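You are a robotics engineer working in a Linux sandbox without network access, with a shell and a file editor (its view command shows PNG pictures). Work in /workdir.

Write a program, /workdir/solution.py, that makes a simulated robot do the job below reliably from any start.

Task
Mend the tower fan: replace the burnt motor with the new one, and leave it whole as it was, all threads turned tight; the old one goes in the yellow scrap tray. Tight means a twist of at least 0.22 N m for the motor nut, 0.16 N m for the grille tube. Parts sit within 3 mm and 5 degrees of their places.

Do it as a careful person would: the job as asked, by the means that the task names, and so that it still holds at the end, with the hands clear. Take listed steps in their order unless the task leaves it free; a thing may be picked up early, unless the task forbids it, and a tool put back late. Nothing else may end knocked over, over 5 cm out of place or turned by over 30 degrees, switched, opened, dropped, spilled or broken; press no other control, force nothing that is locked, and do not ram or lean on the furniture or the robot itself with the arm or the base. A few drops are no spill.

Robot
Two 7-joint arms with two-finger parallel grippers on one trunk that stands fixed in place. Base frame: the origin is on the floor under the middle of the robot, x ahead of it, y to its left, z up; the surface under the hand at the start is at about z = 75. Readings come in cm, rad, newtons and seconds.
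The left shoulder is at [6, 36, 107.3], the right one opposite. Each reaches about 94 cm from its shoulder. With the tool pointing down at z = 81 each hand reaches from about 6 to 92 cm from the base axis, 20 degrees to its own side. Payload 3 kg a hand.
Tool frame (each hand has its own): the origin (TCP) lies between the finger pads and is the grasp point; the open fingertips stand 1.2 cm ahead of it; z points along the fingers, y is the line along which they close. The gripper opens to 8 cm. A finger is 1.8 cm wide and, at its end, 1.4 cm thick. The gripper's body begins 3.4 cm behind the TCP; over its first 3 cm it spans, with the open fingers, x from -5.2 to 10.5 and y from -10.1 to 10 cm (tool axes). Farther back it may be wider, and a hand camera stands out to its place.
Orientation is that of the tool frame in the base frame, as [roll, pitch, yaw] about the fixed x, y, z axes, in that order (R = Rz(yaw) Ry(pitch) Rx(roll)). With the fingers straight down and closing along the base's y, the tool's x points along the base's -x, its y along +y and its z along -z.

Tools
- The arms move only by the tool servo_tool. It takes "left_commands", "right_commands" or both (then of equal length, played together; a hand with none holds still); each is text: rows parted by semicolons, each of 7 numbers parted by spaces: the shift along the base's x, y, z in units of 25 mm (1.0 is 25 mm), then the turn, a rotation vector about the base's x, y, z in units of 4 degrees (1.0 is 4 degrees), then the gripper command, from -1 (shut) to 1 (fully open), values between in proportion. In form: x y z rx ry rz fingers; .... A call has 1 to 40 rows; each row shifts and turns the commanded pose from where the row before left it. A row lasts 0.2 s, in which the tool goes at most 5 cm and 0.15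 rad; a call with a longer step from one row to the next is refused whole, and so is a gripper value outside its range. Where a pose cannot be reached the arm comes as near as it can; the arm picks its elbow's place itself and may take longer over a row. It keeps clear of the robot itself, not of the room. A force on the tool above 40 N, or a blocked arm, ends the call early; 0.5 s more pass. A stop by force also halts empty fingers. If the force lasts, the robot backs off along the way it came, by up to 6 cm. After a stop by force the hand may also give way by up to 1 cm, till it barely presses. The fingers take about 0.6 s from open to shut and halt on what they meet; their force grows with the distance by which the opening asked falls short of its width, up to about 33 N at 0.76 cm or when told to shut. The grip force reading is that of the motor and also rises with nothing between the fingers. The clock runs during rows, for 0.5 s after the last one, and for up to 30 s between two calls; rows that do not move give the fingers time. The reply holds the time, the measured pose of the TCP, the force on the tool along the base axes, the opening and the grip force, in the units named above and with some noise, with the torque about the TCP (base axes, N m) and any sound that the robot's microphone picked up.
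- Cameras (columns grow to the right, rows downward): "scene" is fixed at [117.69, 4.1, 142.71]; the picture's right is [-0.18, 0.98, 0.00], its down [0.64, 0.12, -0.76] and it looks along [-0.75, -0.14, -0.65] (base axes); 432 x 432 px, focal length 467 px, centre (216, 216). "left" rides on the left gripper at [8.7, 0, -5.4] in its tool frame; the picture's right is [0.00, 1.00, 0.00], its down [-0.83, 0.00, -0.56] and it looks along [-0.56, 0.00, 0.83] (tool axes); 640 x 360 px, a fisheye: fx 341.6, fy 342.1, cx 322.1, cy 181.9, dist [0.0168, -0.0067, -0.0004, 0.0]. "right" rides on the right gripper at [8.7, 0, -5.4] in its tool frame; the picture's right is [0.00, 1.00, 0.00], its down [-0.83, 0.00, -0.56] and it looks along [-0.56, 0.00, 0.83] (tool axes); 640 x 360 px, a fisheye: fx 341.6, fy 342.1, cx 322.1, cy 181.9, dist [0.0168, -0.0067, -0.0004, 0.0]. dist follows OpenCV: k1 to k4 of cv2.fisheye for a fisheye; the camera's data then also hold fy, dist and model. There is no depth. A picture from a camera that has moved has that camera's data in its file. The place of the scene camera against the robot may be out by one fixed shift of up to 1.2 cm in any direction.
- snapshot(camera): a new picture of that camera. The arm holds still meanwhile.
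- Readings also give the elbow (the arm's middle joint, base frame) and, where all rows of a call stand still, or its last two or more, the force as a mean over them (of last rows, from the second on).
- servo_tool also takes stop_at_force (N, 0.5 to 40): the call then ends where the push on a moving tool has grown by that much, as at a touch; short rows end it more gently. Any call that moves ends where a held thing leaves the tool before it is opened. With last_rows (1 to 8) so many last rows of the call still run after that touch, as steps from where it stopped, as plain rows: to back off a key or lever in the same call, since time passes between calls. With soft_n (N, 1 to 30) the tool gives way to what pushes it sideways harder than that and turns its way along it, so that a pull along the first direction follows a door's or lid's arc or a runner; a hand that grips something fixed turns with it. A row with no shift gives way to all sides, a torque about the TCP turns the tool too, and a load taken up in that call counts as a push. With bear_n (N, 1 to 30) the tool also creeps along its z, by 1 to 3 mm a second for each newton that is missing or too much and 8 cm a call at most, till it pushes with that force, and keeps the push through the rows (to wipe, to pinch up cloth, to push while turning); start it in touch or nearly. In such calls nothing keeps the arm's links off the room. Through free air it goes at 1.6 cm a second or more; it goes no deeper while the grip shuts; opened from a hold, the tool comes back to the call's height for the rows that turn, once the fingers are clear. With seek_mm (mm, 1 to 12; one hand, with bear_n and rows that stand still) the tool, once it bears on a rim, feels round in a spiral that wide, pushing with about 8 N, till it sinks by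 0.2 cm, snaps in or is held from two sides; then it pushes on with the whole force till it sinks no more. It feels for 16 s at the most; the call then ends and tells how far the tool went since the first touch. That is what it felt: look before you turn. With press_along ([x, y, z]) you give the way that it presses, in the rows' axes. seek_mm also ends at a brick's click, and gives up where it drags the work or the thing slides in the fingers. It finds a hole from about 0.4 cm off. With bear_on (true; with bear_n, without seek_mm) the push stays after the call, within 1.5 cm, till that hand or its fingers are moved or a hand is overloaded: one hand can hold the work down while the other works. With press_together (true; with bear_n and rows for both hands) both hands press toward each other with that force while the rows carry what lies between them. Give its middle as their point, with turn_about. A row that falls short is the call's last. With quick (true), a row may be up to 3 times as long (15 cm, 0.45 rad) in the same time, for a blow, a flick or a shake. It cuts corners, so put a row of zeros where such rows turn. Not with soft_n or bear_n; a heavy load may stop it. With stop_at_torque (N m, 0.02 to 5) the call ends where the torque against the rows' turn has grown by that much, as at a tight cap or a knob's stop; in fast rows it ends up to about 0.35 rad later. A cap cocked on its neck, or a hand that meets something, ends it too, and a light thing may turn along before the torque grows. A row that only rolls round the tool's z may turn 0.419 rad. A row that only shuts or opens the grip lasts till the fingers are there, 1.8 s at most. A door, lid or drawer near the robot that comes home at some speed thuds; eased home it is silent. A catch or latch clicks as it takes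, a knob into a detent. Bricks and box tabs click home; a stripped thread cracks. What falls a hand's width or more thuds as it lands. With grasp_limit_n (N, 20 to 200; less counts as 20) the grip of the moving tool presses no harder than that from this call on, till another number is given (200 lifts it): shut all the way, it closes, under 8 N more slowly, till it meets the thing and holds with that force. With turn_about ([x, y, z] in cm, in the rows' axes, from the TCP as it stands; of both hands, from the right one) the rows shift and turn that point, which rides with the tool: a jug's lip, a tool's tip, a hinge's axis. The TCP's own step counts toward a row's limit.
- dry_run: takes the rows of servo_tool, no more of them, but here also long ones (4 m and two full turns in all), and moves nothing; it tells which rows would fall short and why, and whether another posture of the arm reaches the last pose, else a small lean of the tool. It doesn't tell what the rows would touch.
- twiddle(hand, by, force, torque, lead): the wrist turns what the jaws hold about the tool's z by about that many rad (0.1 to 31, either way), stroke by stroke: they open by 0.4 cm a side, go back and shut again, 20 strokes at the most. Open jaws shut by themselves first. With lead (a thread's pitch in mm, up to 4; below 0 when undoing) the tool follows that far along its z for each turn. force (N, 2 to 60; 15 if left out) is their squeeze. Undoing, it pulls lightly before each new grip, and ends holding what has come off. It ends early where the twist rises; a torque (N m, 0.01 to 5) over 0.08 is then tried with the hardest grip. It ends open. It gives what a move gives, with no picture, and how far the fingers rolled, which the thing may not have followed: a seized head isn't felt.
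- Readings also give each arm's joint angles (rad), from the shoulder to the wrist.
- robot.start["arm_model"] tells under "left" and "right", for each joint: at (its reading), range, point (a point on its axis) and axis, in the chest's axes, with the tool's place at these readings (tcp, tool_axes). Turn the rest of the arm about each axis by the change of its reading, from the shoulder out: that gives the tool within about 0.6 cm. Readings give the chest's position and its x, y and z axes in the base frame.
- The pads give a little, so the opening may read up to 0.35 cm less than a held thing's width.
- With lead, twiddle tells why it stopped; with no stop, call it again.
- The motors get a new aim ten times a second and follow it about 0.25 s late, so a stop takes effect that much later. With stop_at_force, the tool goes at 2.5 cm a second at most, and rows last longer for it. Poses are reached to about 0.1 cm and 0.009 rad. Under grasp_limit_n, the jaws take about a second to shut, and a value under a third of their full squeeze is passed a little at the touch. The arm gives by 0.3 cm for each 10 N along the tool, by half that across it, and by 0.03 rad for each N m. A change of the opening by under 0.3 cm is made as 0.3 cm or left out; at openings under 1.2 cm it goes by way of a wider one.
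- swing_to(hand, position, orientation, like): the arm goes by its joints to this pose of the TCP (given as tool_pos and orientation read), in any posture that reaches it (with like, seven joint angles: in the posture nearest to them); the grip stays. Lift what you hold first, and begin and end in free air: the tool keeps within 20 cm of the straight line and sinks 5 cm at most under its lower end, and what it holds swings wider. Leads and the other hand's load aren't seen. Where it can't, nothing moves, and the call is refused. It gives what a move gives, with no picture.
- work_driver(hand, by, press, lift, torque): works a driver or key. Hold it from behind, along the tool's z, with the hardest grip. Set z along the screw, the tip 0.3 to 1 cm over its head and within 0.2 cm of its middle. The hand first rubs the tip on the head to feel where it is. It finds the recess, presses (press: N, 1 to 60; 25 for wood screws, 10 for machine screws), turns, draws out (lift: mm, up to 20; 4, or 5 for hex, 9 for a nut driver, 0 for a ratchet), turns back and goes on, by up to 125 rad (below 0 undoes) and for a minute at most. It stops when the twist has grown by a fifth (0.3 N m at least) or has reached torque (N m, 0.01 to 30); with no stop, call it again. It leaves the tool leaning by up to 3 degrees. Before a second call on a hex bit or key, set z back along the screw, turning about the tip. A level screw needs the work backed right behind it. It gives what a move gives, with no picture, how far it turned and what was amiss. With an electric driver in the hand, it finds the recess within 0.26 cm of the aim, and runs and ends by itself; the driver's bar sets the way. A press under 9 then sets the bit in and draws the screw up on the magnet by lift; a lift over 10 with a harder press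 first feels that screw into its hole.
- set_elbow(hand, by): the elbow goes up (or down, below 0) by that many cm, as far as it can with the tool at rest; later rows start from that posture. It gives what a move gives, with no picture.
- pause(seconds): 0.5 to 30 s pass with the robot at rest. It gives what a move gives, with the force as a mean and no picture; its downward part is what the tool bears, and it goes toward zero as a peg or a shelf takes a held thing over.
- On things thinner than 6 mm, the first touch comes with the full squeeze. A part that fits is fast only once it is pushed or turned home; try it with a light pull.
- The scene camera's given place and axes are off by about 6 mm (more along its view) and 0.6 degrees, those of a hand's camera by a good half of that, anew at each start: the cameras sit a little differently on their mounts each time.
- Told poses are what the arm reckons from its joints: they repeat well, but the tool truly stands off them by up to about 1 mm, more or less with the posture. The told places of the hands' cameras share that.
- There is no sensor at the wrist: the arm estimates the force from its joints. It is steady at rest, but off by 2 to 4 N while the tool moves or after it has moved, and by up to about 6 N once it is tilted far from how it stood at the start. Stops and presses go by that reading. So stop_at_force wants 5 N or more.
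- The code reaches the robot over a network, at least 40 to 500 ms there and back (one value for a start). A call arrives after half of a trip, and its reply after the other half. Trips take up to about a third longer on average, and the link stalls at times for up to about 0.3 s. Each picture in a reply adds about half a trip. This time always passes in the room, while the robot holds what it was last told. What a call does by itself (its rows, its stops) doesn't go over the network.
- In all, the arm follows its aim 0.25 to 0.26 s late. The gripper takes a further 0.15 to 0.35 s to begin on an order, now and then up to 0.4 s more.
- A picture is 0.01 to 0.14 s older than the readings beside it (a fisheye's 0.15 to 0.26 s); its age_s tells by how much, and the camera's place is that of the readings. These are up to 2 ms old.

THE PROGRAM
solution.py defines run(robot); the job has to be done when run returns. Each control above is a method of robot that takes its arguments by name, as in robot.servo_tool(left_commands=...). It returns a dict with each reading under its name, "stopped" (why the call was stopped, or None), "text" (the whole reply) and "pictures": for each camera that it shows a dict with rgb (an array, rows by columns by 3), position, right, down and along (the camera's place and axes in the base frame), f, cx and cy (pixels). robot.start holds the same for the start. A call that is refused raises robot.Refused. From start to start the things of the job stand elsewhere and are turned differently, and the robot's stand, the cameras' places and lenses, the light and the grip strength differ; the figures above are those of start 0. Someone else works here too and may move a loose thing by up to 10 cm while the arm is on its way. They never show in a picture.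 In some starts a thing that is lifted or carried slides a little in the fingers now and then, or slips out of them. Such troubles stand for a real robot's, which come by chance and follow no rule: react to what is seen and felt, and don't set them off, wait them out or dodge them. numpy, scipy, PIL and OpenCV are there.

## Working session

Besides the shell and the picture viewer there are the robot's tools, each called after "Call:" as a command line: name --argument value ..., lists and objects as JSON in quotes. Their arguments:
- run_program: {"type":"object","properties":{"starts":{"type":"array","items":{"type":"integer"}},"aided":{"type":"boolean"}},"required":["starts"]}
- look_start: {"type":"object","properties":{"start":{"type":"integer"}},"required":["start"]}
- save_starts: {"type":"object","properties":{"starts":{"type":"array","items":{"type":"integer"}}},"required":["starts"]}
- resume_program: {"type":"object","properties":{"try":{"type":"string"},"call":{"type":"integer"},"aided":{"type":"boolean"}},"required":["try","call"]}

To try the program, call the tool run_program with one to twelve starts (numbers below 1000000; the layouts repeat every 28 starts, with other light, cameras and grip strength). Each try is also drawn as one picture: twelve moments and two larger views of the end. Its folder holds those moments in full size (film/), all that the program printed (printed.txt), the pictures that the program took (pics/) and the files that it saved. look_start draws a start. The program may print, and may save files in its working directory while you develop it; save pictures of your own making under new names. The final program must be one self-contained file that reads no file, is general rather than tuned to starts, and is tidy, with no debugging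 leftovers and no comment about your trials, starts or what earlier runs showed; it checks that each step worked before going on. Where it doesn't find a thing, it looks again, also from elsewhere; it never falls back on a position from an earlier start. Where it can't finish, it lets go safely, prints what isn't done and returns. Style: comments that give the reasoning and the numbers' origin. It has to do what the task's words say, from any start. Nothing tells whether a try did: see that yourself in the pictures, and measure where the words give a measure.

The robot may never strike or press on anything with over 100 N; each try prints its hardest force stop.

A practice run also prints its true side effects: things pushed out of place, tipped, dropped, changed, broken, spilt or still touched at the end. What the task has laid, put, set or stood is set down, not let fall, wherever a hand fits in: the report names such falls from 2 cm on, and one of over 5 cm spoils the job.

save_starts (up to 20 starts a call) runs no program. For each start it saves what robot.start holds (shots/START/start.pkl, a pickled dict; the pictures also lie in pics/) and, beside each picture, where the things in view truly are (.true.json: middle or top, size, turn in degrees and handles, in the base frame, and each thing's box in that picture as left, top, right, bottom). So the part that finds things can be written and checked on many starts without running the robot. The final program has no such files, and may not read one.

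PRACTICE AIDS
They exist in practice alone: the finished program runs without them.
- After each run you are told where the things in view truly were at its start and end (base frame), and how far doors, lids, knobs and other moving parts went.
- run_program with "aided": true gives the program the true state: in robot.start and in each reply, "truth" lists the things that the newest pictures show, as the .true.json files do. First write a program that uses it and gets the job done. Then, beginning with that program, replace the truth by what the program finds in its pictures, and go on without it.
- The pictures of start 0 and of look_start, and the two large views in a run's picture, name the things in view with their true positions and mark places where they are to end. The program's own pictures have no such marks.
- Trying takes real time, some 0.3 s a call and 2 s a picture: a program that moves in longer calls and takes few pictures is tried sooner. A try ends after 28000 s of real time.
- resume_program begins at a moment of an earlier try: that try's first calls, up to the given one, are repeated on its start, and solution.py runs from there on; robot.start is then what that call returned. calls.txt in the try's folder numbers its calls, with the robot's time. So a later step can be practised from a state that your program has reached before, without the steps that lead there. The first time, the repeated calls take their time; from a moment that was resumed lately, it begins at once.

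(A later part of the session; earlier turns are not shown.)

```bash
cd /workdir && cat src/20_view.py src/25_fit.py
```

```text
# ---------------------------------------------------------------- pictures

# The hand camera's place and axes (right, down, along) in the tool frame, as its pictures tell them.
CAMERA_POS = np.array([8.66, 0, -5.41])
CAMERA_AXES = np.array([[0, 1, 0], [-0.8268, 0, -0.5625], [-0.5625, 0, 0.8268]])
# A finger's corners in the tool frame; y counts outward from the pad's face.
FINGER = np.array([(x, y, z) for x in (-0.9, 0, 0.9) for y, z in
                   [(0, 1.2), (1.4, 1.2), (0, -1.0), (1.55, -0.6), (2.5, -2.0), (1.6, -3.4), (3.4, -3.4)]])


def finger_points(opening, side, swell=0.0):
    points = FINGER + swell * np.sign(FINGER - [0, 1, -0.8])
    return (points + [0, opening / 2, 0]) * [1, side, 1]


def log_colours(rgb):
    logs = np.log(cv2.GaussianBlur(rgb.astype(np.float32), (0, 0), 1.0) + 3)
    return np.stack([logs[..., 0] - logs[..., 1], logs[..., 2] - logs[..., 1], logs.mean(-1)], -1)


def table_colour(rgb):
    """The colour of the table in a picture from high up, where it is the one large blue thing."""
    colours = log_colours(rgb)
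    blueness = colours[..., 1] - colours[..., 0]
    return np.median(colours[blueness > np.percentile(blueness, 85) - 0.15], axis=0)


class View:
    """A hand camera's picture, with the place of the camera and of the tool that carries it."""

    def __init__(self, pic, opening, white, mount_error):
        self.pic = pic
        self.height, self.width = pic["rgb"].shape[:2]
        self.told_axes = Rotation.from_matrix([pic["right"], pic["down"], pic["along"]]).as_matrix()
        self.tool_rot = self.told_axes.T @ CAMERA_AXES
        self.tool_pos = pic["position"] - self.tool_rot @ CAMERA_POS
        self.remount(mount_error)
        self.colours = log_colours(pic["rgb"]) - white
        self.likenesses = {}
        # Edges are measured on the square root of the brightness, so that dark parts count too.
        self.smooth = cv2.GaussianBlur(np.sqrt(pic["rgb"].astype(np.float32) + 4), (0, 0), 0.8)
        self.usable = np.zeros((self.height, self.width), np.uint8)
        self.usable[3:-3, 3:-3] = 1
        for side in (-1, 1):
            corners = self.project(self.tool_pos + finger_points(opening, side, 0.2) @ self.tool_rot.T)
            cv2.fillConvexPoly(self.usable, cv2.convexHull(corners.round().astype(np.int32)), 0)

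    def remount(self, error):
        """Allow for a camera that sits off its told place by a shift and a turn (tool axes)."""
        self.eye = self.pic["position"] + self.tool_rot @ error[:3]
        self.axes = self.told_axes @ Rotation.from_rotvec(self.tool_rot @ error[3:], degrees=True).as_matrix().T

    def project(self, points):
        """Pixels of points in the base frame (OpenCV's fisheye model)."""
        c = (points - self.eye) @ self.axes.T
        rho = np.hypot(c[..., 0], c[..., 1]) + 1e-9
        theta = np.minimum(np.arctan2(rho, c[..., 2]), 1.5)
        t2, k = theta * theta, self.pic["dist"]
        scale = theta * (1 + t2 * (k[0] + t2 * (k[1] + t2 * (k[2] + t2 * k[3])))) / rho
        return np.stack([self.pic["cx"] + self.pic["f"] * scale * c[..., 0],
                         self.pic["cy"] + self.pic["fy"] * scale * c[..., 1]], -1)

    def sample(self, colour, points):
        """How like the colour the picture is at these points (0 to 1), and whether it shows them."""
        if colour not in self.likenesses:
            middle, spread = np.float32(COLOURS[colour])
            self.likenesses[colour] = 1 / (1 + ((((self.colours - middle) / spread) ** 2).sum(-1) / 2.5) ** 3)
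        rows, columns = self.indices(points)
        return self.likenesses[colour][rows, columns], self.usable[rows, columns] > 0

    def shows(self, points):
        return self.usable[self.indices(points)] > 0

    def indices(self, points):
        """Rows and columns of points; what is out of the picture lands on its unusable border."""
        pixels = self.project(points) + 0.5
        return (np.clip(pixels[..., 1], 0, self.height - 1).astype(int),
                np.clip(pixels[..., 0], 0, self.width - 1).astype(int))

    def find_edges(self, pixels, normals, reach):
        """The clearest edge within reach pixels along each normal: its offset and strength."""
        steps = np.arange(-reach - 1, reach + 1.01, 0.5)
        at = (pixels[:, None] + steps[:, None] * normals[:, None]).astype(np.float32)
        along = np.float32(normals[:, None, ::-1] * [1, -1])
        colours = sum(cv2.remap(self.smooth, at + k * along, None, cv2.INTER_CUBIC,
                                borderMode=cv2.BORDER_REPLICATE) for k in (-1, 0, 1)) / 3
        slope = np.linalg.norm(colours[:, 2:] - colours[:, :-2], axis=2)
        before, mid, after, steps = slope[:, :-2], slope[:, 1:-1], slope[:, 2:], steps[2:-2]
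        peaks = np.where((mid >= before) & (mid >= after), mid, 0)
        best = np.argmax(peaks * np.exp(-0.5 * (steps / reach) ** 2), axis=1)
        b, m, a, strength = (x[np.arange(len(best)), best] for x in (before, mid, after, peaks))
        fraction = np.clip((a - b) / np.maximum(2 * (2 * m - a - b), 1e-6), -0.5, 0.5)
        return steps[best] + 0.5 * fraction, strength


# ---------------------------------------------------------------- parts in pictures

def hidden_by(cylinders, points, eye, margin):
    """Which points the eye cannot see for the cylinders (all in the part's own axes)."""
    way = eye - points
    a = (way[..., :2] ** 2).sum(-1) + 1e-9
    b = (way[..., :2] * points[..., :2]).sum(-1)
    rise = np.where(np.abs(way[..., 2]) < 1e-9, 1e-9, way[..., 2])
    hidden = np.zeros(a.shape, bool)
    for radius, low, high in cylinders:
        square = b * b - a * ((points[..., :2] ** 2).sum(-1) - (radius + margin) ** 2)
        root = np.sqrt(np.maximum(square, 0))
        t0, t1 = (low - margin - points[..., 2]) / rise, (high + margin - points[..., 2]) / rise
        enter = np.maximum(np.maximum((-b - root) / a, np.minimum(t0, t1)), 0)
        leave = np.minimum(np.minimum((-b + root) / a, np.maximum(t0, t1)), 1)
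        hidden |= (square > 0) & (enter < leave)
    return hidden


def in_sight(view, points, others):
    """Which points are in the picture and not behind one of the other parts."""
    seen = view.shows(points)
    for part, pose in others.items():
        seen &= ~hidden_by(part.cylinders, pose.local(points), pose.local(view.eye), 0.1)
    return seen


def outline(rings, eye, spacing):
    """Points along a convex body's outline as the eye sees it, and the outline's direction there."""
    points = np.vstack([ring_points(r, z, circle(96)) for r, z in rings])
    seen = (points - eye) @ frame_about(unit(unit(points - eye).mean(0)))
    flat = seen[:, :2] / np.maximum(seen[:, 2:], 0.1)
    order = cv2.convexHull(flat.astype(np.float32), returnPoints=False).ravel()
    order = np.append(order, order[0])
    run = np.append(0, np.cumsum(np.linalg.norm(np.diff(flat[order], axis=0), axis=1)))
    stops = np.arange(0, run[-1], spacing)
    here, ahead = (np.column_stack([np.interp(s, run, c) for c in points[order].T])
                   for s in (stops, (stops + 0.2 * spacing) % run[-1]))
    return here, unit(ahead - here + 1e-9)


def visible_edges(view, part, pose, others):
    """The part's edges that the picture should show: points and directions in its own axes."""
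    eye, cylinders = pose.local(view.eye), part.cylinders
    spacing = 4 / view.pic["f"]                     # one point every four pixels
    pieces = []
    for i, rings in enumerate(part.bodies):
        points, ways = outline(rings, eye, spacing)
        rest = [c for c in cylinders[:i] + cylinders[i + 1:] if c[2] > cylinders[i][1]]
        pieces.append((points, ways, ~hidden_by(rest, points, eye, 0.08)))
    for mark in part.wall_marks + part.lid_marks:
        angles = circle(int(2 * np.pi * mark[0] / (spacing * np.linalg.norm(eye - [0, 0, mark[1]]))) + 6)
        points = ring_points(*mark, angles)
        facing = ring_points(1, 0, angles) if mark in part.wall_marks else UP
        seen = ((unit(eye - points) * facing).sum(1) > 0.2) & ~hidden_by(cylinders, points + 0.12 * facing, eye, 0)
        pieces.append((points, ring_points(1, 0, angles + np.pi / 2), seen))
    points, ways, seen = (np.concatenate(p) for p in zip(*pieces))
    seen &= (points[:, 2] <= part.slots[0]) | (points[:, 2] >= part.slots[1])
    seen &= in_sight(view, pose.place(points), others)
    return points[seen], ways[seen]


class EdgeMatch:
    """The edges of a part at some pose, each paired with the clearest edge near it in the picture."""

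    def __init__(self, view, part, pose, others, reach):
        self.points, ways = visible_edges(view, part, pose, others)
        world = pose.place(self.points)
        pixels = view.project(world)
        along = unit(view.project(pose.place(self.points + 0.02 * ways)) - pixels + 1e-9)
        self.normals = along[:, ::-1] * [1, -1]
        offsets, strength = view.find_edges(pixels, self.normals, reach) if len(pixels) else np.zeros((2, 0))
        self.targets = pixels + offsets[:, None] * self.normals
        self.weights = np.clip((strength - 0.1) / 0.4, 0, 1)     # grain stays under 0.1, outlines pass 0.5
        # Blades, ribs and lobes keep a true edge up to 0.07 cm off the turned profile.
        near = np.abs(offsets) < np.maximum(1.3, 0.07 * view.pic["f"] / np.linalg.norm(world - view.eye, axis=1))
        self.support = (self.weights * near).sum() / max(len(pixels), 20)

    def errors(self, view, pose):
        return self.weights * ((view.project(pose.place(self.points)) - self.targets) * self.normals).sum(1)


def fit_edges(scene, slack, reach):
    """The numbers x for which the parts of scene(x) lie best on the pictures' edges.

    scene(x) lists (view, part, pose, others); slack tells how far each number is likely to be from 0.
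    """
    slack = np.asarray(slack, float)
    moves = np.diag(slack)[slack > 0]
    amounts = np.zeros(len(moves))
    for span in (reach, 0.7 * reach, 0.4 * reach, 3, 2):
        span = max(round(span), 2)
        matches = [EdgeMatch(*item, span) for item in scene(amounts @ moves)]

        def errors(a):
            return np.concatenate([m.errors(item[0], item[2]) for m, item in zip(matches, scene(a @ moves))])

        now = errors(amounts)
        slopes = np.column_stack([(errors(amounts + step) - now) / 1e-3 for step in 1e-3 * np.eye(len(moves))])
        change = np.zeros(len(moves))
        for _ in range(6):
            # Far misses count less.  Neighbouring points err alike, so each counts as 2 px unsure.
            weights = 0.25 / (1 + ((now + slopes @ change) / max(0.7, span / 4)) ** 2)
            change = np.linalg.solve(slopes.T @ (slopes * weights[:, None]) + np.eye(len(moves)),
                                     -slopes.T @ (weights * now) - amounts)
        amounts += change
    return amounts @ moves


def colour_score(view, part, feet, axis, others, ground=None):
    """How well the picture's colours agree with the part standing at each of these feet (0 to 1)."""
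    frame = frame_about(axis)
    eyes = ((view.eye - feet) @ frame)[:, None]
    total = weight = 0
    for colour, points, normals in part.patches:
        world = feet[:, None] + points @ frame.T
        seen = ((unit(eyes - points) * normals).sum(-1) > 0.2) & in_sight(view, world, others)
        seen &= ~hidden_by(part.cylinders, points + 0.25 * normals, eyes, 0)
        count = seen.sum(1)
        share = np.minimum(count / 3, 1)
        total = total + share * (view.sample(colour, world)[0] * seen).sum(1) / np.maximum(count, 1)
        weight = weight + share
    score = total / np.maximum(weight, 0.5 * len(part.patches))
    if ground is None:
        return score
    # The ground must show all round the part: that tells it from the drawings on the leaflet.
    rim = np.vstack([ring_points(part.radius + 0.6, z, circle(12)) for z in (0, part.height)]) @ frame.T
    world = feet[:, None] + rim
    world[..., 2] = feet[:, None, 2] + min(rim[:, 2].min() + 0.6, 0)
    local = (world - feet[:, None]) @ frame
    seen = in_sight(view, world, others) & ~hidden_by(part.cylinders, local, eyes, 0.2)
    around = (view.sample(ground, world)[0] * seen).sum(1) / np.maximum(seen.sum(1), 6)
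    return score * np.minimum(around / 0.7, 1)


@dataclass
class Sighting:
    pose: Pose
    edges: float                                    # the share of its edges that the picture shows
    colours: float

    @property
    def score(self):
        return self.edges * self.colours

    @property
    def sure(self):
        return self.edges > 0.5 and self.colours > 0.4 and self.score > 0.33


ON_GROUND = (0.7, 0.7, 0, 0, 0, 0)                  # slack of a part that stands on a known height


def measure(view, part, guess, others, slack=ON_GROUND, axes=np.eye(3), pivot=None, miss=0.5):
    """Fit the part's edges, from a guess that misses by up to so many cm."""
    pivot = guess.foot if pivot is None else pivot
    reach = np.clip(miss * view.pic["f"] / np.linalg.norm(view.eye - guess.at(part.height / 2)), 4, 16)
    change = fit_edges(lambda x: [(view, part, guess.nudged(x, axes, pivot), others)], slack, reach)
    pose = guess.nudged(change, axes, pivot)
    return Sighting(pose, EdgeMatch(view, part, pose, others, 2).support,
                    colour_score(view, part, pose.foot[None], pose.axis, others)[0])


def best_sighting(sightings):
    """The best of the sure sightings, or None."""
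    return max((s for s in sightings if s and s.sure), key=lambda s: s.score, default=None)


def search_upright(view, part, centre, radius, others, ground="table"):
    """Look for the part standing within the radius of the centre, on the centre's height."""
    step = min(part.radius / 2.5, 1.0)
    feet = disc_points(centre, radius, step)
    feet = feet[view.shows(feet) | view.shows(feet + part.height * UP)]
    scores = colour_score(view, part, feet, UP, others, ground)
    sightings = []
    while len(sightings) < 3 and scores.max(initial=0) > 0.25:
        peak = feet[np.argmax(scores)]
        near = disc_points(peak, 2.5 * step, step / 3)
        fine = colour_score(view, part, near, UP, others, ground)
        guess = near[fine >= 0.93 * fine.max()].mean(0)
        sightings.append(measure(view, part, Pose(guess), others))
        scores[(apart(feet, peak) < part.radius + 1) | (scores < 0.7 * fine.max())] = 0
    return best_sighting(sightings)
```

```bash
cd /workdir && cat dev/wrap.py && cat dev/ed.py dev/lg.sh dev/tw.py build.sh
```

```text
# ================= development logging (not part of the final program)
import pickle as _pk, time as _tm, traceback as _tb
np.set_printoptions(precision=2, suppress=True, linewidth=220)
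_N={'tower fan base':(BASE,2),'new motor':(NEW_MOTOR,2.4),'burnt motor':(OLD_MOTOR,2.4),'motor sleeve':(SLEEVE,.78),'motor nut':(NUT,1.6),'blower drum':(DRUM,5.15),'grille tube':(TUBE,6.6)}
_print=print; _LOG=open('log.txt','w'); _SPY=[None]
def print(*a):
    _print(*a,file=_LOG,flush=True); t=' '.join(map(str,a))
    if not t.startswith(('   ','finding','taking','putting the b','fitting')): _print('[%s]'%(_SPY[0] and _SPY[0].n),t)
class _Spy:
    def __init__(s,r): s.r=r; s.start=r.start; s.Refused=r.Refused; s.truth={}; s.n=0; s.pics=0; s.note(r.start)
    def note(s,r):
        s.now={t['name']:t for t in r.get('truth') or []}; s.truth.update(s.now)
    def servo_tool(s,**k):
        t0=_tm.time(); r=s.r.servo_tool(**k); t0=_tm.time()-t0; s.n+=1; h='left' if 'left_commands' in k else 'right'
        rows=np.array([[float(v) for v in x.split()] for x in k[h+'_commands'].split(';')])
        R=Rotation.from_euler('xyz',r[h+'_orientation']).as_matrix()
        tail=[l.replace('the force on the tool changed by as much as was asked','FORCE').split('; the commanded')[0][:150]+(' heard'+l.split('heard')[1] if 'heard' in l[150:] else '') for l in r['text'].split('\n') if not l.startswith(('left_','right_','chest','time','stops so')) and 'joints allow' not in l]
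        print('   #%d %.0fs(%.0f) %s n%d d%s t%.0f -> %s y%.1f l%.1f F%s T%s w%.2f'%(s.n,r['time'],t0,h[0],len(rows),rows[:,:3].sum(0)*2.5,rows[:,5].sum()*4,np.array(r[h+'_tool_pos']),np.degrees(np.arctan2(-R[0,1],R[1,1])),np.degrees(np.arcsin(R[2,0])),np.array(r[h+'_ft_force']),np.array(r[h+'_ft_torque']),r[h+'_grip_width']),*['%s=%s'%(a,b) for a,b in k.items() if 'comm' not in a],'|'.join(tail))
        return r
    def snapshot(s,**k):
        r=s.r.snapshot(**k); s.n+=1; s.pics+=1; s.note(r); s.last=r; return r
    def __getattr__(s,n): return getattr(s.r,n)
def _err(spy,part,pose):
    for n,t in spy.now.items():
        if n in _N and _N[n][0].name==part.name: return 'err%s tilt%s yaw%s'%(pose.at(_N[n][1])-t['centre'],t.get('tilt'),t['yaw'])
    return ''
_look=Bench.look
def _l(self):
    before={p:q.foot for p,q in self.room.loose.items()}; tray=self.room.tray
    v=_look(self); spy=self.robot
    d=dict(pic={**v.pic,'rgb':cv2.imencode('.png',v.pic['rgb'])[1]},opening=self.arm.opening,white=self.arm.white,err=self.arm.mount_error,truth=list(spy.now.values()),held=self.held and (self.held.name,self.hold.foot,self.hold.axis),stack=[p.name for p in self.room.stack],loose={p.name:(q.foot,q.axis) for p,q in self.room.loose.items()})
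    _pk.dump(d,open('v%03d.pkl'%spy.n,'wb')); print('   #%d look'%spy.n,*['NOTICED %s %s->%s'%(p.name,before[p],q.foot) for p,q in self.room.loose.items() if p in before and apart(before[p],q.foot)>1.5],'TRAY %s'%self.room.tray.centre if self.room.tray is not tray else ''); return v
Bench.look=_l
_bs=best_sighting; _lastS=[None]
def best_sighting(ss):
    ss=[s for s in ss if s]; _lastS[0]=max(ss,key=lambda s:s.score,default=None); return _bs(ss)
_ms=measure; _lastM=[None]
def measure(*a,**k): _lastM[0]=_ms(*a,**k); return _lastM[0]
def _q(s): return 'e%.2f c%.2f'%(s.edges,s.colours) if s else 'nothing'
_sight=Bench.sight
def _s(self,view,part):
    p=_sight(self,view,part); print('      sight',part.name,p and p.foot,_q(_lastS[0]),_err(self.robot,part,p) if p else 'FAILED'); return p
Bench.sight=_s
_sh=Bench.sight_held
def _h(self,view):
    _lastS[0]=None; p=_sh(self,view); w=lambda h:Pose(view.tool_pos+view.tool_rot@h.foot,view.tool_rot@h.axis); g=self.held.grip
    print('      held',self.held.name,'change %s %.1fdeg'%(p.at(g)-self.hold.at(g),np.degrees(p.axis[0]-self.hold.axis[0])) if p else 'FAILED',_q(_lastS[0] or _lastM[0]),'fit',_err(self.robot,self.held,w(p)) if p else '','nominal',_err(self.robot,self.held,w(self.hold))); return p
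Bench.sight_held=_h
_cal=Bench.calibrate
def _c(self,part):
    _cal(self,part); print('      calibrated',self.arm.side,self.arm.mount_error,_err(self.robot,part,self.room.loose[part]))
Bench.calibrate=_c
_run=run
def run(robot):
    t0=_tm.time(); spy=_SPY[0]=_Spy(robot)
    try: _run(spy)
    except Exception: print(_tb.format_exc())
    print('REAL %.0f s, cpu %.0f s, calls %d, pics %d'%(_tm.time()-t0,_tm.process_time(),spy.n,spy.pics))
def sub(f,a,b):
    import glob
    f=glob.glob('/workdir/src/%s*.py'%f)[0] if len(f)==2 else f
    s=open(f).read(); assert s.count(a)==1,(f,s.count(a),a); open(f,'w').write(s.replace(a,b))
#!/bin/bash
# lg.sh run from to
awk -v a=$2 -v b=$3 '/^   #[0-9]+/{n=substr($1,2)+0} n>=a&&n<=b' runs/$1/log.txt | sed -E 's/ +/ /g; s/\[ /[/g; s/ \]/]/g; s/ T\[[^]]*\]//; s/stop_at_force/saf/; s/\((left|right) hand\)//; s/d\[0\. 0\. 0\.\] //; s/ t-?0 / /' | sed -E 's/head pan.*//' | cut -c1-${4:-190}
import re,sys,glob
for f in sorted(sum([glob.glob('runs/%s/log.txt'%a) for a in sys.argv[1:]],[])):
    print(f); sec=''; out=[]; 
    for l in open(f):
        if not l.startswith('   '):
            if out: print('  ',sec[:22],' '.join(out))
            sec=l.strip(); out=[]
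        if not('nut' in sec or 'tube' in sec): continue
        m=re.search(r' t(-?\d+) -> \[(.*?)\].*T\[(.*?)\] w(\S+) bear_n=(\d+)',l)
        if m and sec.startswith('fit'): out.append('%s:%s'%(m.group(1),m.group(3).split()[2])+('(z%s w%s)'%(m.group(2).split()[2],m.group(4)) if m.group(1)=='-20' else ''))
        if 'pop' in l or 'snap' in l: out+=re.findall('pop|snap',l)
        m=re.search(r'sight (base|motor nut|grille tube) .*yaw(\S+)',l)
        if m: out.append('<%s%d>'%(m.group(1)[0],float(m.group(2))))
    if out: print('  ',sec[:22],' '.join(out))
#!/bin/bash
# build.sh [dev]
cd /workdir; cat src/*.py > solution.py; [ "$1" = dev ] && cat dev/wrap.py >> solution.py; python3 -m py_compile solution.py; python3 -m pyflakes solution.py 2>/dev/null; rm -rf __pycache__; wc -l solution.py
```

```bash
cd /workdir && cp solution.py dev/solution_028_dev.py && python3 dev/tw.py '028*' | cut -c1-420; grep -l "left the tool" runs/*/*.txt | head -20
```

```text
runs/028_start10/log.txt
   taking off the grille  <b-149> <g-149> <b-149> <g-28> <b-149> <g-28> <g-13>
   taking off the motor n <b-149> <m-149> <b-149> <m41> <b-149> <m41> <m14>
   fitting the motor nut <m14> <b-148> <b-149> <m40> <b-149> <m40> 0:0.02 -227:0. 0:0. -227:0.03 0:0.05 -227:-0.02 0:-0.09 -227:0.01 0:0. -172:0.05 -20:0.38(z80.48 w4.35) -5:0.52 -5:0.49 <b-156> <m12>
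   fitting the grille tub <g-13> <b-156> <b-156> <g-29> <b-156> <g-29> 0:-0.06 -258:0.13 0:0.01 -258:0.05 0:-0.05 -203:0.13 -20:0.6(z89.57 w5.61) -5:0.77 -5:0.49 0:-0.09 <b-178> <g-52>
runs/028_start14/log.txt
   taking off the grille  <b170> <g170> <b172> <g-8> <b172> <g-8> <g2>
   taking off the motor n <b172> <m172> <b173> <m5> <b173> <m5> <m16>
   fitting the motor nut <m16> <b173> <b173> <m5> <b173> <m5> 0:0.07 -227:0.19 0:0.27 -227:0.14 0:0.15 -227:0.16 0:0.24 -227:0.08 0:0.07 -172:0.19 -20:0.3(z80.3 w4.41) -5:0.2 -5:0.62 -5:0.57 -5:0.57 <b172> <m-12>
   fitting the grille tub <g2> <b172> <b172> <g-7> <b172> <g-7> 0:0.1 -258:0.21 0:0.13 -258:0.14 0:0.19 -203:0.24 -20:0.22(z89.48 w5.70) -5:0.68 -5:0.7 0:0.11 <b165> <g-15>
runs/028_start16/log.txt
   taking off the grille  <b-122> <g-122> pop snap <b-118> <g61> <b-118> <g61> <g73>
   taking off the motor n <b-118> <m-118> <b-117> <m51> <b-117> <m51> <m37>
   fitting the motor nut <m37> <b-117> <b-117> <m52> <b-117> <m52> 0:0.04 -227:0.13 0:0.07 -227:0.01 0:0.05 -227:-0.02 0:0.07 -227:0.01 0:0.14 -172:0.07 -20:0.22(z80.21 w4.32) -5:0.53 -5:0.54 <b-121> <m30>
   fitting the grille tub <g73> <b-121> <b-121> <g61> <b-121> <g61> 0:0.07 -258:0. 0:0.07 -258:0.02 0:0.14 -203:0.21 -20:0.63(z89.42 w5.66) -5:0.61 -5:0.73 0:0.1 <b-130> <g51>
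runs/028_start17/log.txt
   taking off the grille  <b-57> <g-57> <b-56> <g83> <b-56> <g83> pop snap <g80>
   taking off the motor n <b-56> <m-56> <b-55> <m141> <b-55> <m141> <m178>
   fitting the motor nut <m178> <b-55> <b-55> <m-146> <b-55> <m-146> 0:-0.06 -227:-0.01 0:-0.01 -227:-0.02 0:-0.01 -227:-0.11 0:0.1 -227:-0.01 0:-0.04 -172:0.06 -20:0.37(z80.42 w4.42) -5:0.54 -5:0.19 <b-61> <m-170>
   fitting the grille tub <g80> <b-61> <b-61> <g85> <b-61> <g85> 0:-0.03 -258:-0.15 0:-0.12 -258:-0.04 0:-0.16 pop -203:0.18 -20:0.38(z89.52 w5.59) snap -5:0.42 -5:0.66 0:-0.26 <b-86> <g60>
runs/028_start20/log.txt
   taking off the grille  <b-5> <g-5> <b1> <g167>
runs/028_start23/log.txt
   taking off the grille  <b-30> <g-30> <b-24> <g118> <b-24> <g118> <g132>
runs/028_start7/log.txt
   taking off the grille  <b-33> <g-33> <b-32> <g123> <b-32> <g123> <g135>
   taking off the motor n <b-32> <m-32> <b-33> <m162> <b-33> <m162> <m142>
   fitting the motor nut <m142> <b-33> <b-33> <m162> <b-33> <m162> 0:-0.15 -227:-0.18 0:0.1 -227:-0.01 0:-0.01 -227:-0.13 0:0.03 -227:-0.09 0:0.08 -172:0.05 -20:0.5(z80.43 w4.37) -5:0.52 -5:0.4 <b-37> <m141>
   fitting the grille tub <g135> <b-37> <b-37> <g123> <b-37> <g123> 0:-0.03 -258:-0.02 0:0. -258:0.15 0:0.01 -203:0.24 -20:0.53(z89.51 w5.62) -5:0.55 -5:0.66 0:0.14 <b-53> <g106>
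runs/028_start9/log.txt
   taking off the grille  <b-96> <g-96> <b-90> <g14> <b-90> <g14> <g16>
   taking off the motor n <b-90> <m-90> <b-88> <m106> <b-88> <m106> <m97>
   fitting the motor nut <m97> <b-89> <b-88> <m105> <b-88> <m105> 0:0.09 -227:0.18 0:0.06 -227:0.13 0:0.14 -227:0.1 0:0.19 -227:0.15 0:0.17 -172:0.08 -20:0.12(z80.44 w4.44) -5:0.32 -5:0.42 -5:0.66 -5:0.38 <b-94> <m68>
   fitting the grille tub <g16> <b-94> <b-94> <g13> <b-94> <g13> 0:0.26 -258:0.1 0:0.2 -258:0.25 0:0.16 -203:0.45 -20:0.56(z89.5 w5.62) -5:0.48 -5:0.62 0:0.35 <b-114> <g-8>
runs/018_start1/printed.txt
```

```bash
cd /workdir && grep -n -B6 -A12 "left the tool" runs/018_start1/printed.txt | cut -c1-330 | head -90; ls runs/028_start9; sed -n 1,30p dev/t5.py; cat dev/heldset.py dev/vv.py dev/core.py
```

```text
12-505.9 move l [74.09, 4.46, 89.0] yaw -21 F [0.1, 0.5, -1.2] T [-0.23, 0.04, 0.08] w 5.99 0.1 
13-507.5 move l [74.05, 4.48, 97.02] yaw -21 F [0.8, -0.3, -0.9] T [-0.15, 0.12, 0.12] w 7.99 0.1 
14-       base [74.6, 4.4, 77.0] y-151.0 t0; blower drum [74.6, 4.4, 86.5] y-145.0 t0
15-510.1 move l [82.93, 20.4, 96.98] yaw 40 F [-0.3, 0.5, -1.1] T [-0.11, -0.02, -0.12] w 7.99 0.2 
16-511.7 move l [82.88, 20.37, 87.26] yaw 40 F [1.2, 1.5, -0.3] T [-0.3, 0.24, 0.08] w 7.99 0.0 
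17-513.8 move l [82.87, 20.37, 87.26] yaw 40 F [1.4, 1.4, -0.3] T [-0.28, 0.18, 0.01] w 5.63 33.0 
18:515.4 move l [80.72, 18.59, 101.17] yaw 40 F [0.7, 0.8, -0.5] T [-0.22, 0.14, 0.36] w 0.29 0.0 stopped in row 4 (left hand): the held thing left the tool; the commanded pose is now the measured one
19-517.0 move l [74.65, 4.45, 106.49] yaw 60 F [0.1, 0.3, -1.3] T [-0.09, 0.09, 0.06] w 0.0 26.1 
20-       base [74.6, 4.4, 77.0] y-151.0 t0; blower drum [74.6, 4.4, 86.5] y-145.0 t0; grille tube [82.4, 19.5, 81.6] y56.0 t0; top cap [82.4, 19.5, 88.9] y74.0 t0
21-520.6 move l [74.64, 4.32, 93.08] yaw 60 F [-0.8, 0.4, -1.4] T [-0.13, -0.18, 0.09] w 0.0 26.1 
22-       base [74.6, 4.4, 77.0] y-151.0 t0; blower drum [74.6, 4.4, 86.5] y-145.0 t0; grille tube [82.4, 19.5, 81.6] y56.0 t0; top cap [82.4, 19.5, 88.9] y74.0 t0
23-522.2 move l [74.65, 4.31, 92.92] yaw 60 F [-0.2, 0.8, 0.3] T [-0.32, -0.04, 0.15] w 0.0 25.7 stopped in row 4 (left hand): the force on the tool changed by as much as was asked; the commanded pose now lies on the row's line, as far along as the tool got
24-       base [74.6, 4.4, 77.0] y-151.0 t0; blower drum [74.6, 4.4, 86.5] y-145.0 t1; grille tube [82.4, 19.5, 81.6] y56.0 t0; top cap [82.4, 19.5, 88.9] y74.0 t0
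25-524.4 move l [74.7, 4.33, 92.91] yaw 60 F [-0.3, 0.6, 7.2] T [-0.2, -0.14, -0.1] w 0.0 26.0 
26-       base [74.6, 4.4, 77.0] y-151.0 t0; blower drum [74.6, 4.4, 86.5] y-145.0 t0; grille tube [82.4, 19.5, 81.6] y56.0 t0; top cap [82.4, 19.5, 88.9] y74.0 t0
calls.txt
film
film.png
log.txt
pics
printed.txt
solution.py
v003.pkl
v005.pkl
v007.pkl
v009.pkl
v012.pkl
v038.pkl
v041.pkl
v046.pkl
v048.pkl
v050.pkl
v055.pkl
v058.pkl
v063.pkl
v065.pkl
v070.pkl
v073.pkl
v104.pkl
v107.pkl
v112.pkl
v114.pkl
v116.pkl
v121.pkl
v124.pkl
v129.pkl
v131.pkl
v136.pkl
v139.pkl
v144.pkl
v146.pkl
v154.pkl
v156.pkl
v158.pkl
v160.pkl
v163.pkl
v168.pkl
v173.pkl
v175.pkl
v177.pkl
v182.pkl
v185.pkl
v190.pkl
v192.pkl
v200.pkl
v205.pkl
v207.pkl
v209.pkl
v215.pkl
v218.pkl
v223.pkl
v225.pkl
v227.pkl
v235.pkl
v238.pkl
v243.pkl
v245.pkl
v247.pkl
v255.pkl
v258.pkl
v298.pkl
v301.pkl
v306.pkl
v308.pkl
v310.pkl
v316.pkl
v319.pkl
v324.pkl
v326.pkl
v328.pkl
v336.pkl
v339.pkl
v370.pkl
from heldset import *
import collections, multiprocessing as mp
class B(Bench):
    def __init__(s): pass
S=(0,.6,1,1.8)
def one(a):
    name,pn,hold,v=a; b=B(); b.held=BYNAME[pn]; res=[]
    for s in S:
        b.hold=Pose(hold.foot+s*hold.axis,hold.axis); res.append(b.sight_slide(v) if s<b.held.slide_room-.1 else np.nan)
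    return name,pn+('-lean' if abs(hold.axis[0])>.4 else ''),res
if __name__=='__main__':
    data=[(n,p.name,h,v) for n,p,h,v in heldset(sys.argv[1:] or ('027*','028*'))]
    with mp.Pool(2) as P: out=P.map(one,data)
    for pn in sorted({o[1] for o in out}):
        a=np.array([o[2] for o in out if o[1]==pn]); print(pn,len(a),'false',[(o[0],round(o[2][0],2)) for o in out if o[1]==pn and o[2][0]>.3])
        for i,s in list(enumerate(S))[1:]: print('    ',s,'missed %.2f'%(a[:,i]<.45).mean(),'range',np.percentile(a[:,i][a[:,i]>=.45],[0,50,100]) if (a[:,i]>=.45).any() else '')
import sys; sys.path.insert(0,'dev')
from vv import *
BYNAME={p.name:p for p in PARTS.values()}
def heldset(pats=('027*','028*'),only=None):
    for run in sorted(sum([glob.glob('runs/'+a) for a in pats],[])):
        for f in sorted(glob.glob(run+'/v*.pkl')):
            raw=pickle.load(open(f,'rb'))
            if not raw['held'] or (only and only not in raw['held'][0]): continue
            part=BYNAME[raw['held'][0]]; t=[t for t in raw['truth'] if PARTS.get(t['name']) is part]
            if not t or t[0].get('tilt',0)>2: continue
            d=load(run,int(f[-7:-4])); v=d['view']
            hold=Pose(d['held'][1],d['held'][2]); w=Pose(v.tool_pos+v.tool_rot@hold.foot,v.tool_rot@hold.axis)
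            e=w.at(HALF[part])-t[0]['centre']
            if np.abs(e).max()>0.45 or w.tilt>3: continue
            yield run[5:]+':'+f[-7:-4],part,hold,v
import sys,pickle; sys.path.insert(0,'dev')
from core import *
def load(run,n):
    d=pickle.load(open('%s/v%03d.pkl'%(run,n),'rb')); d['pic']=dict(d['pic']); d['pic']['rgb']=cv2.imdecode(d['pic']['rgb'],1)
    d['view']=View(d['pic'],d['opening'],d['white'],d['err']); return d
import glob,pickle,json,sys,time
for _f in sorted(glob.glob('/workdir/src/*.py')): exec(compile(open(_f).read(),_f,'exec'))
np.set_printoptions(precision=2,suppress=True,linewidth=200)
PARTS={'tower fan base':BASE,'new motor':NEW_MOTOR,'burnt motor':OLD_MOTOR,'motor sleeve':SLEEVE,'motor nut':NUT,'blower drum':DRUM,'grille tube':TUBE}
HALF={BASE:2,NEW_MOTOR:2.4,OLD_MOTOR:2.4,SLEEVE:.78,NUT:1.6,DRUM:5.15,TUBE:6.6}
def true_poses(truth):
    return {PARTS[t['name']]:Pose(np.array(t['centre'])-HALF[PARTS[t['name']]]*UP) for t in truth or [] if t['name'] in PARTS}
def shot(s):
    st=pickle.load(open(f'/workdir/shots/{s}/start.pkl','rb')); T=[]
    for c in('scene','left','right'): T+=json.load(open(f'/workdir/shots/{s}/pics/000_{c}.true.json'))['things']
    return st,T
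def draw(view,items,scale=1):
    im=cv2.resize(view.pic['rgb'],None,fx=scale,fy=scale,interpolation=cv2.INTER_CUBIC)
    for part,pose,others in items:
        for p in view.project(pose.place(visible_edges(view,part,pose,others)[0])): cv2.circle(im,tuple(np.round((p+.5)*scale-.5).astype(int)),1,(255,0,0),-1)
    return im
def show(ims,cols=2):
    ims=list(ims)
    while len(ims)%cols: ims.append(np.zeros_like(ims[0]))
    cv2.imwrite('/workdir/v/a.png',np.vstack([np.hstack(ims[i:i+cols]) for i in range(0,len(ims),cols)])[:,:,::-1])
```

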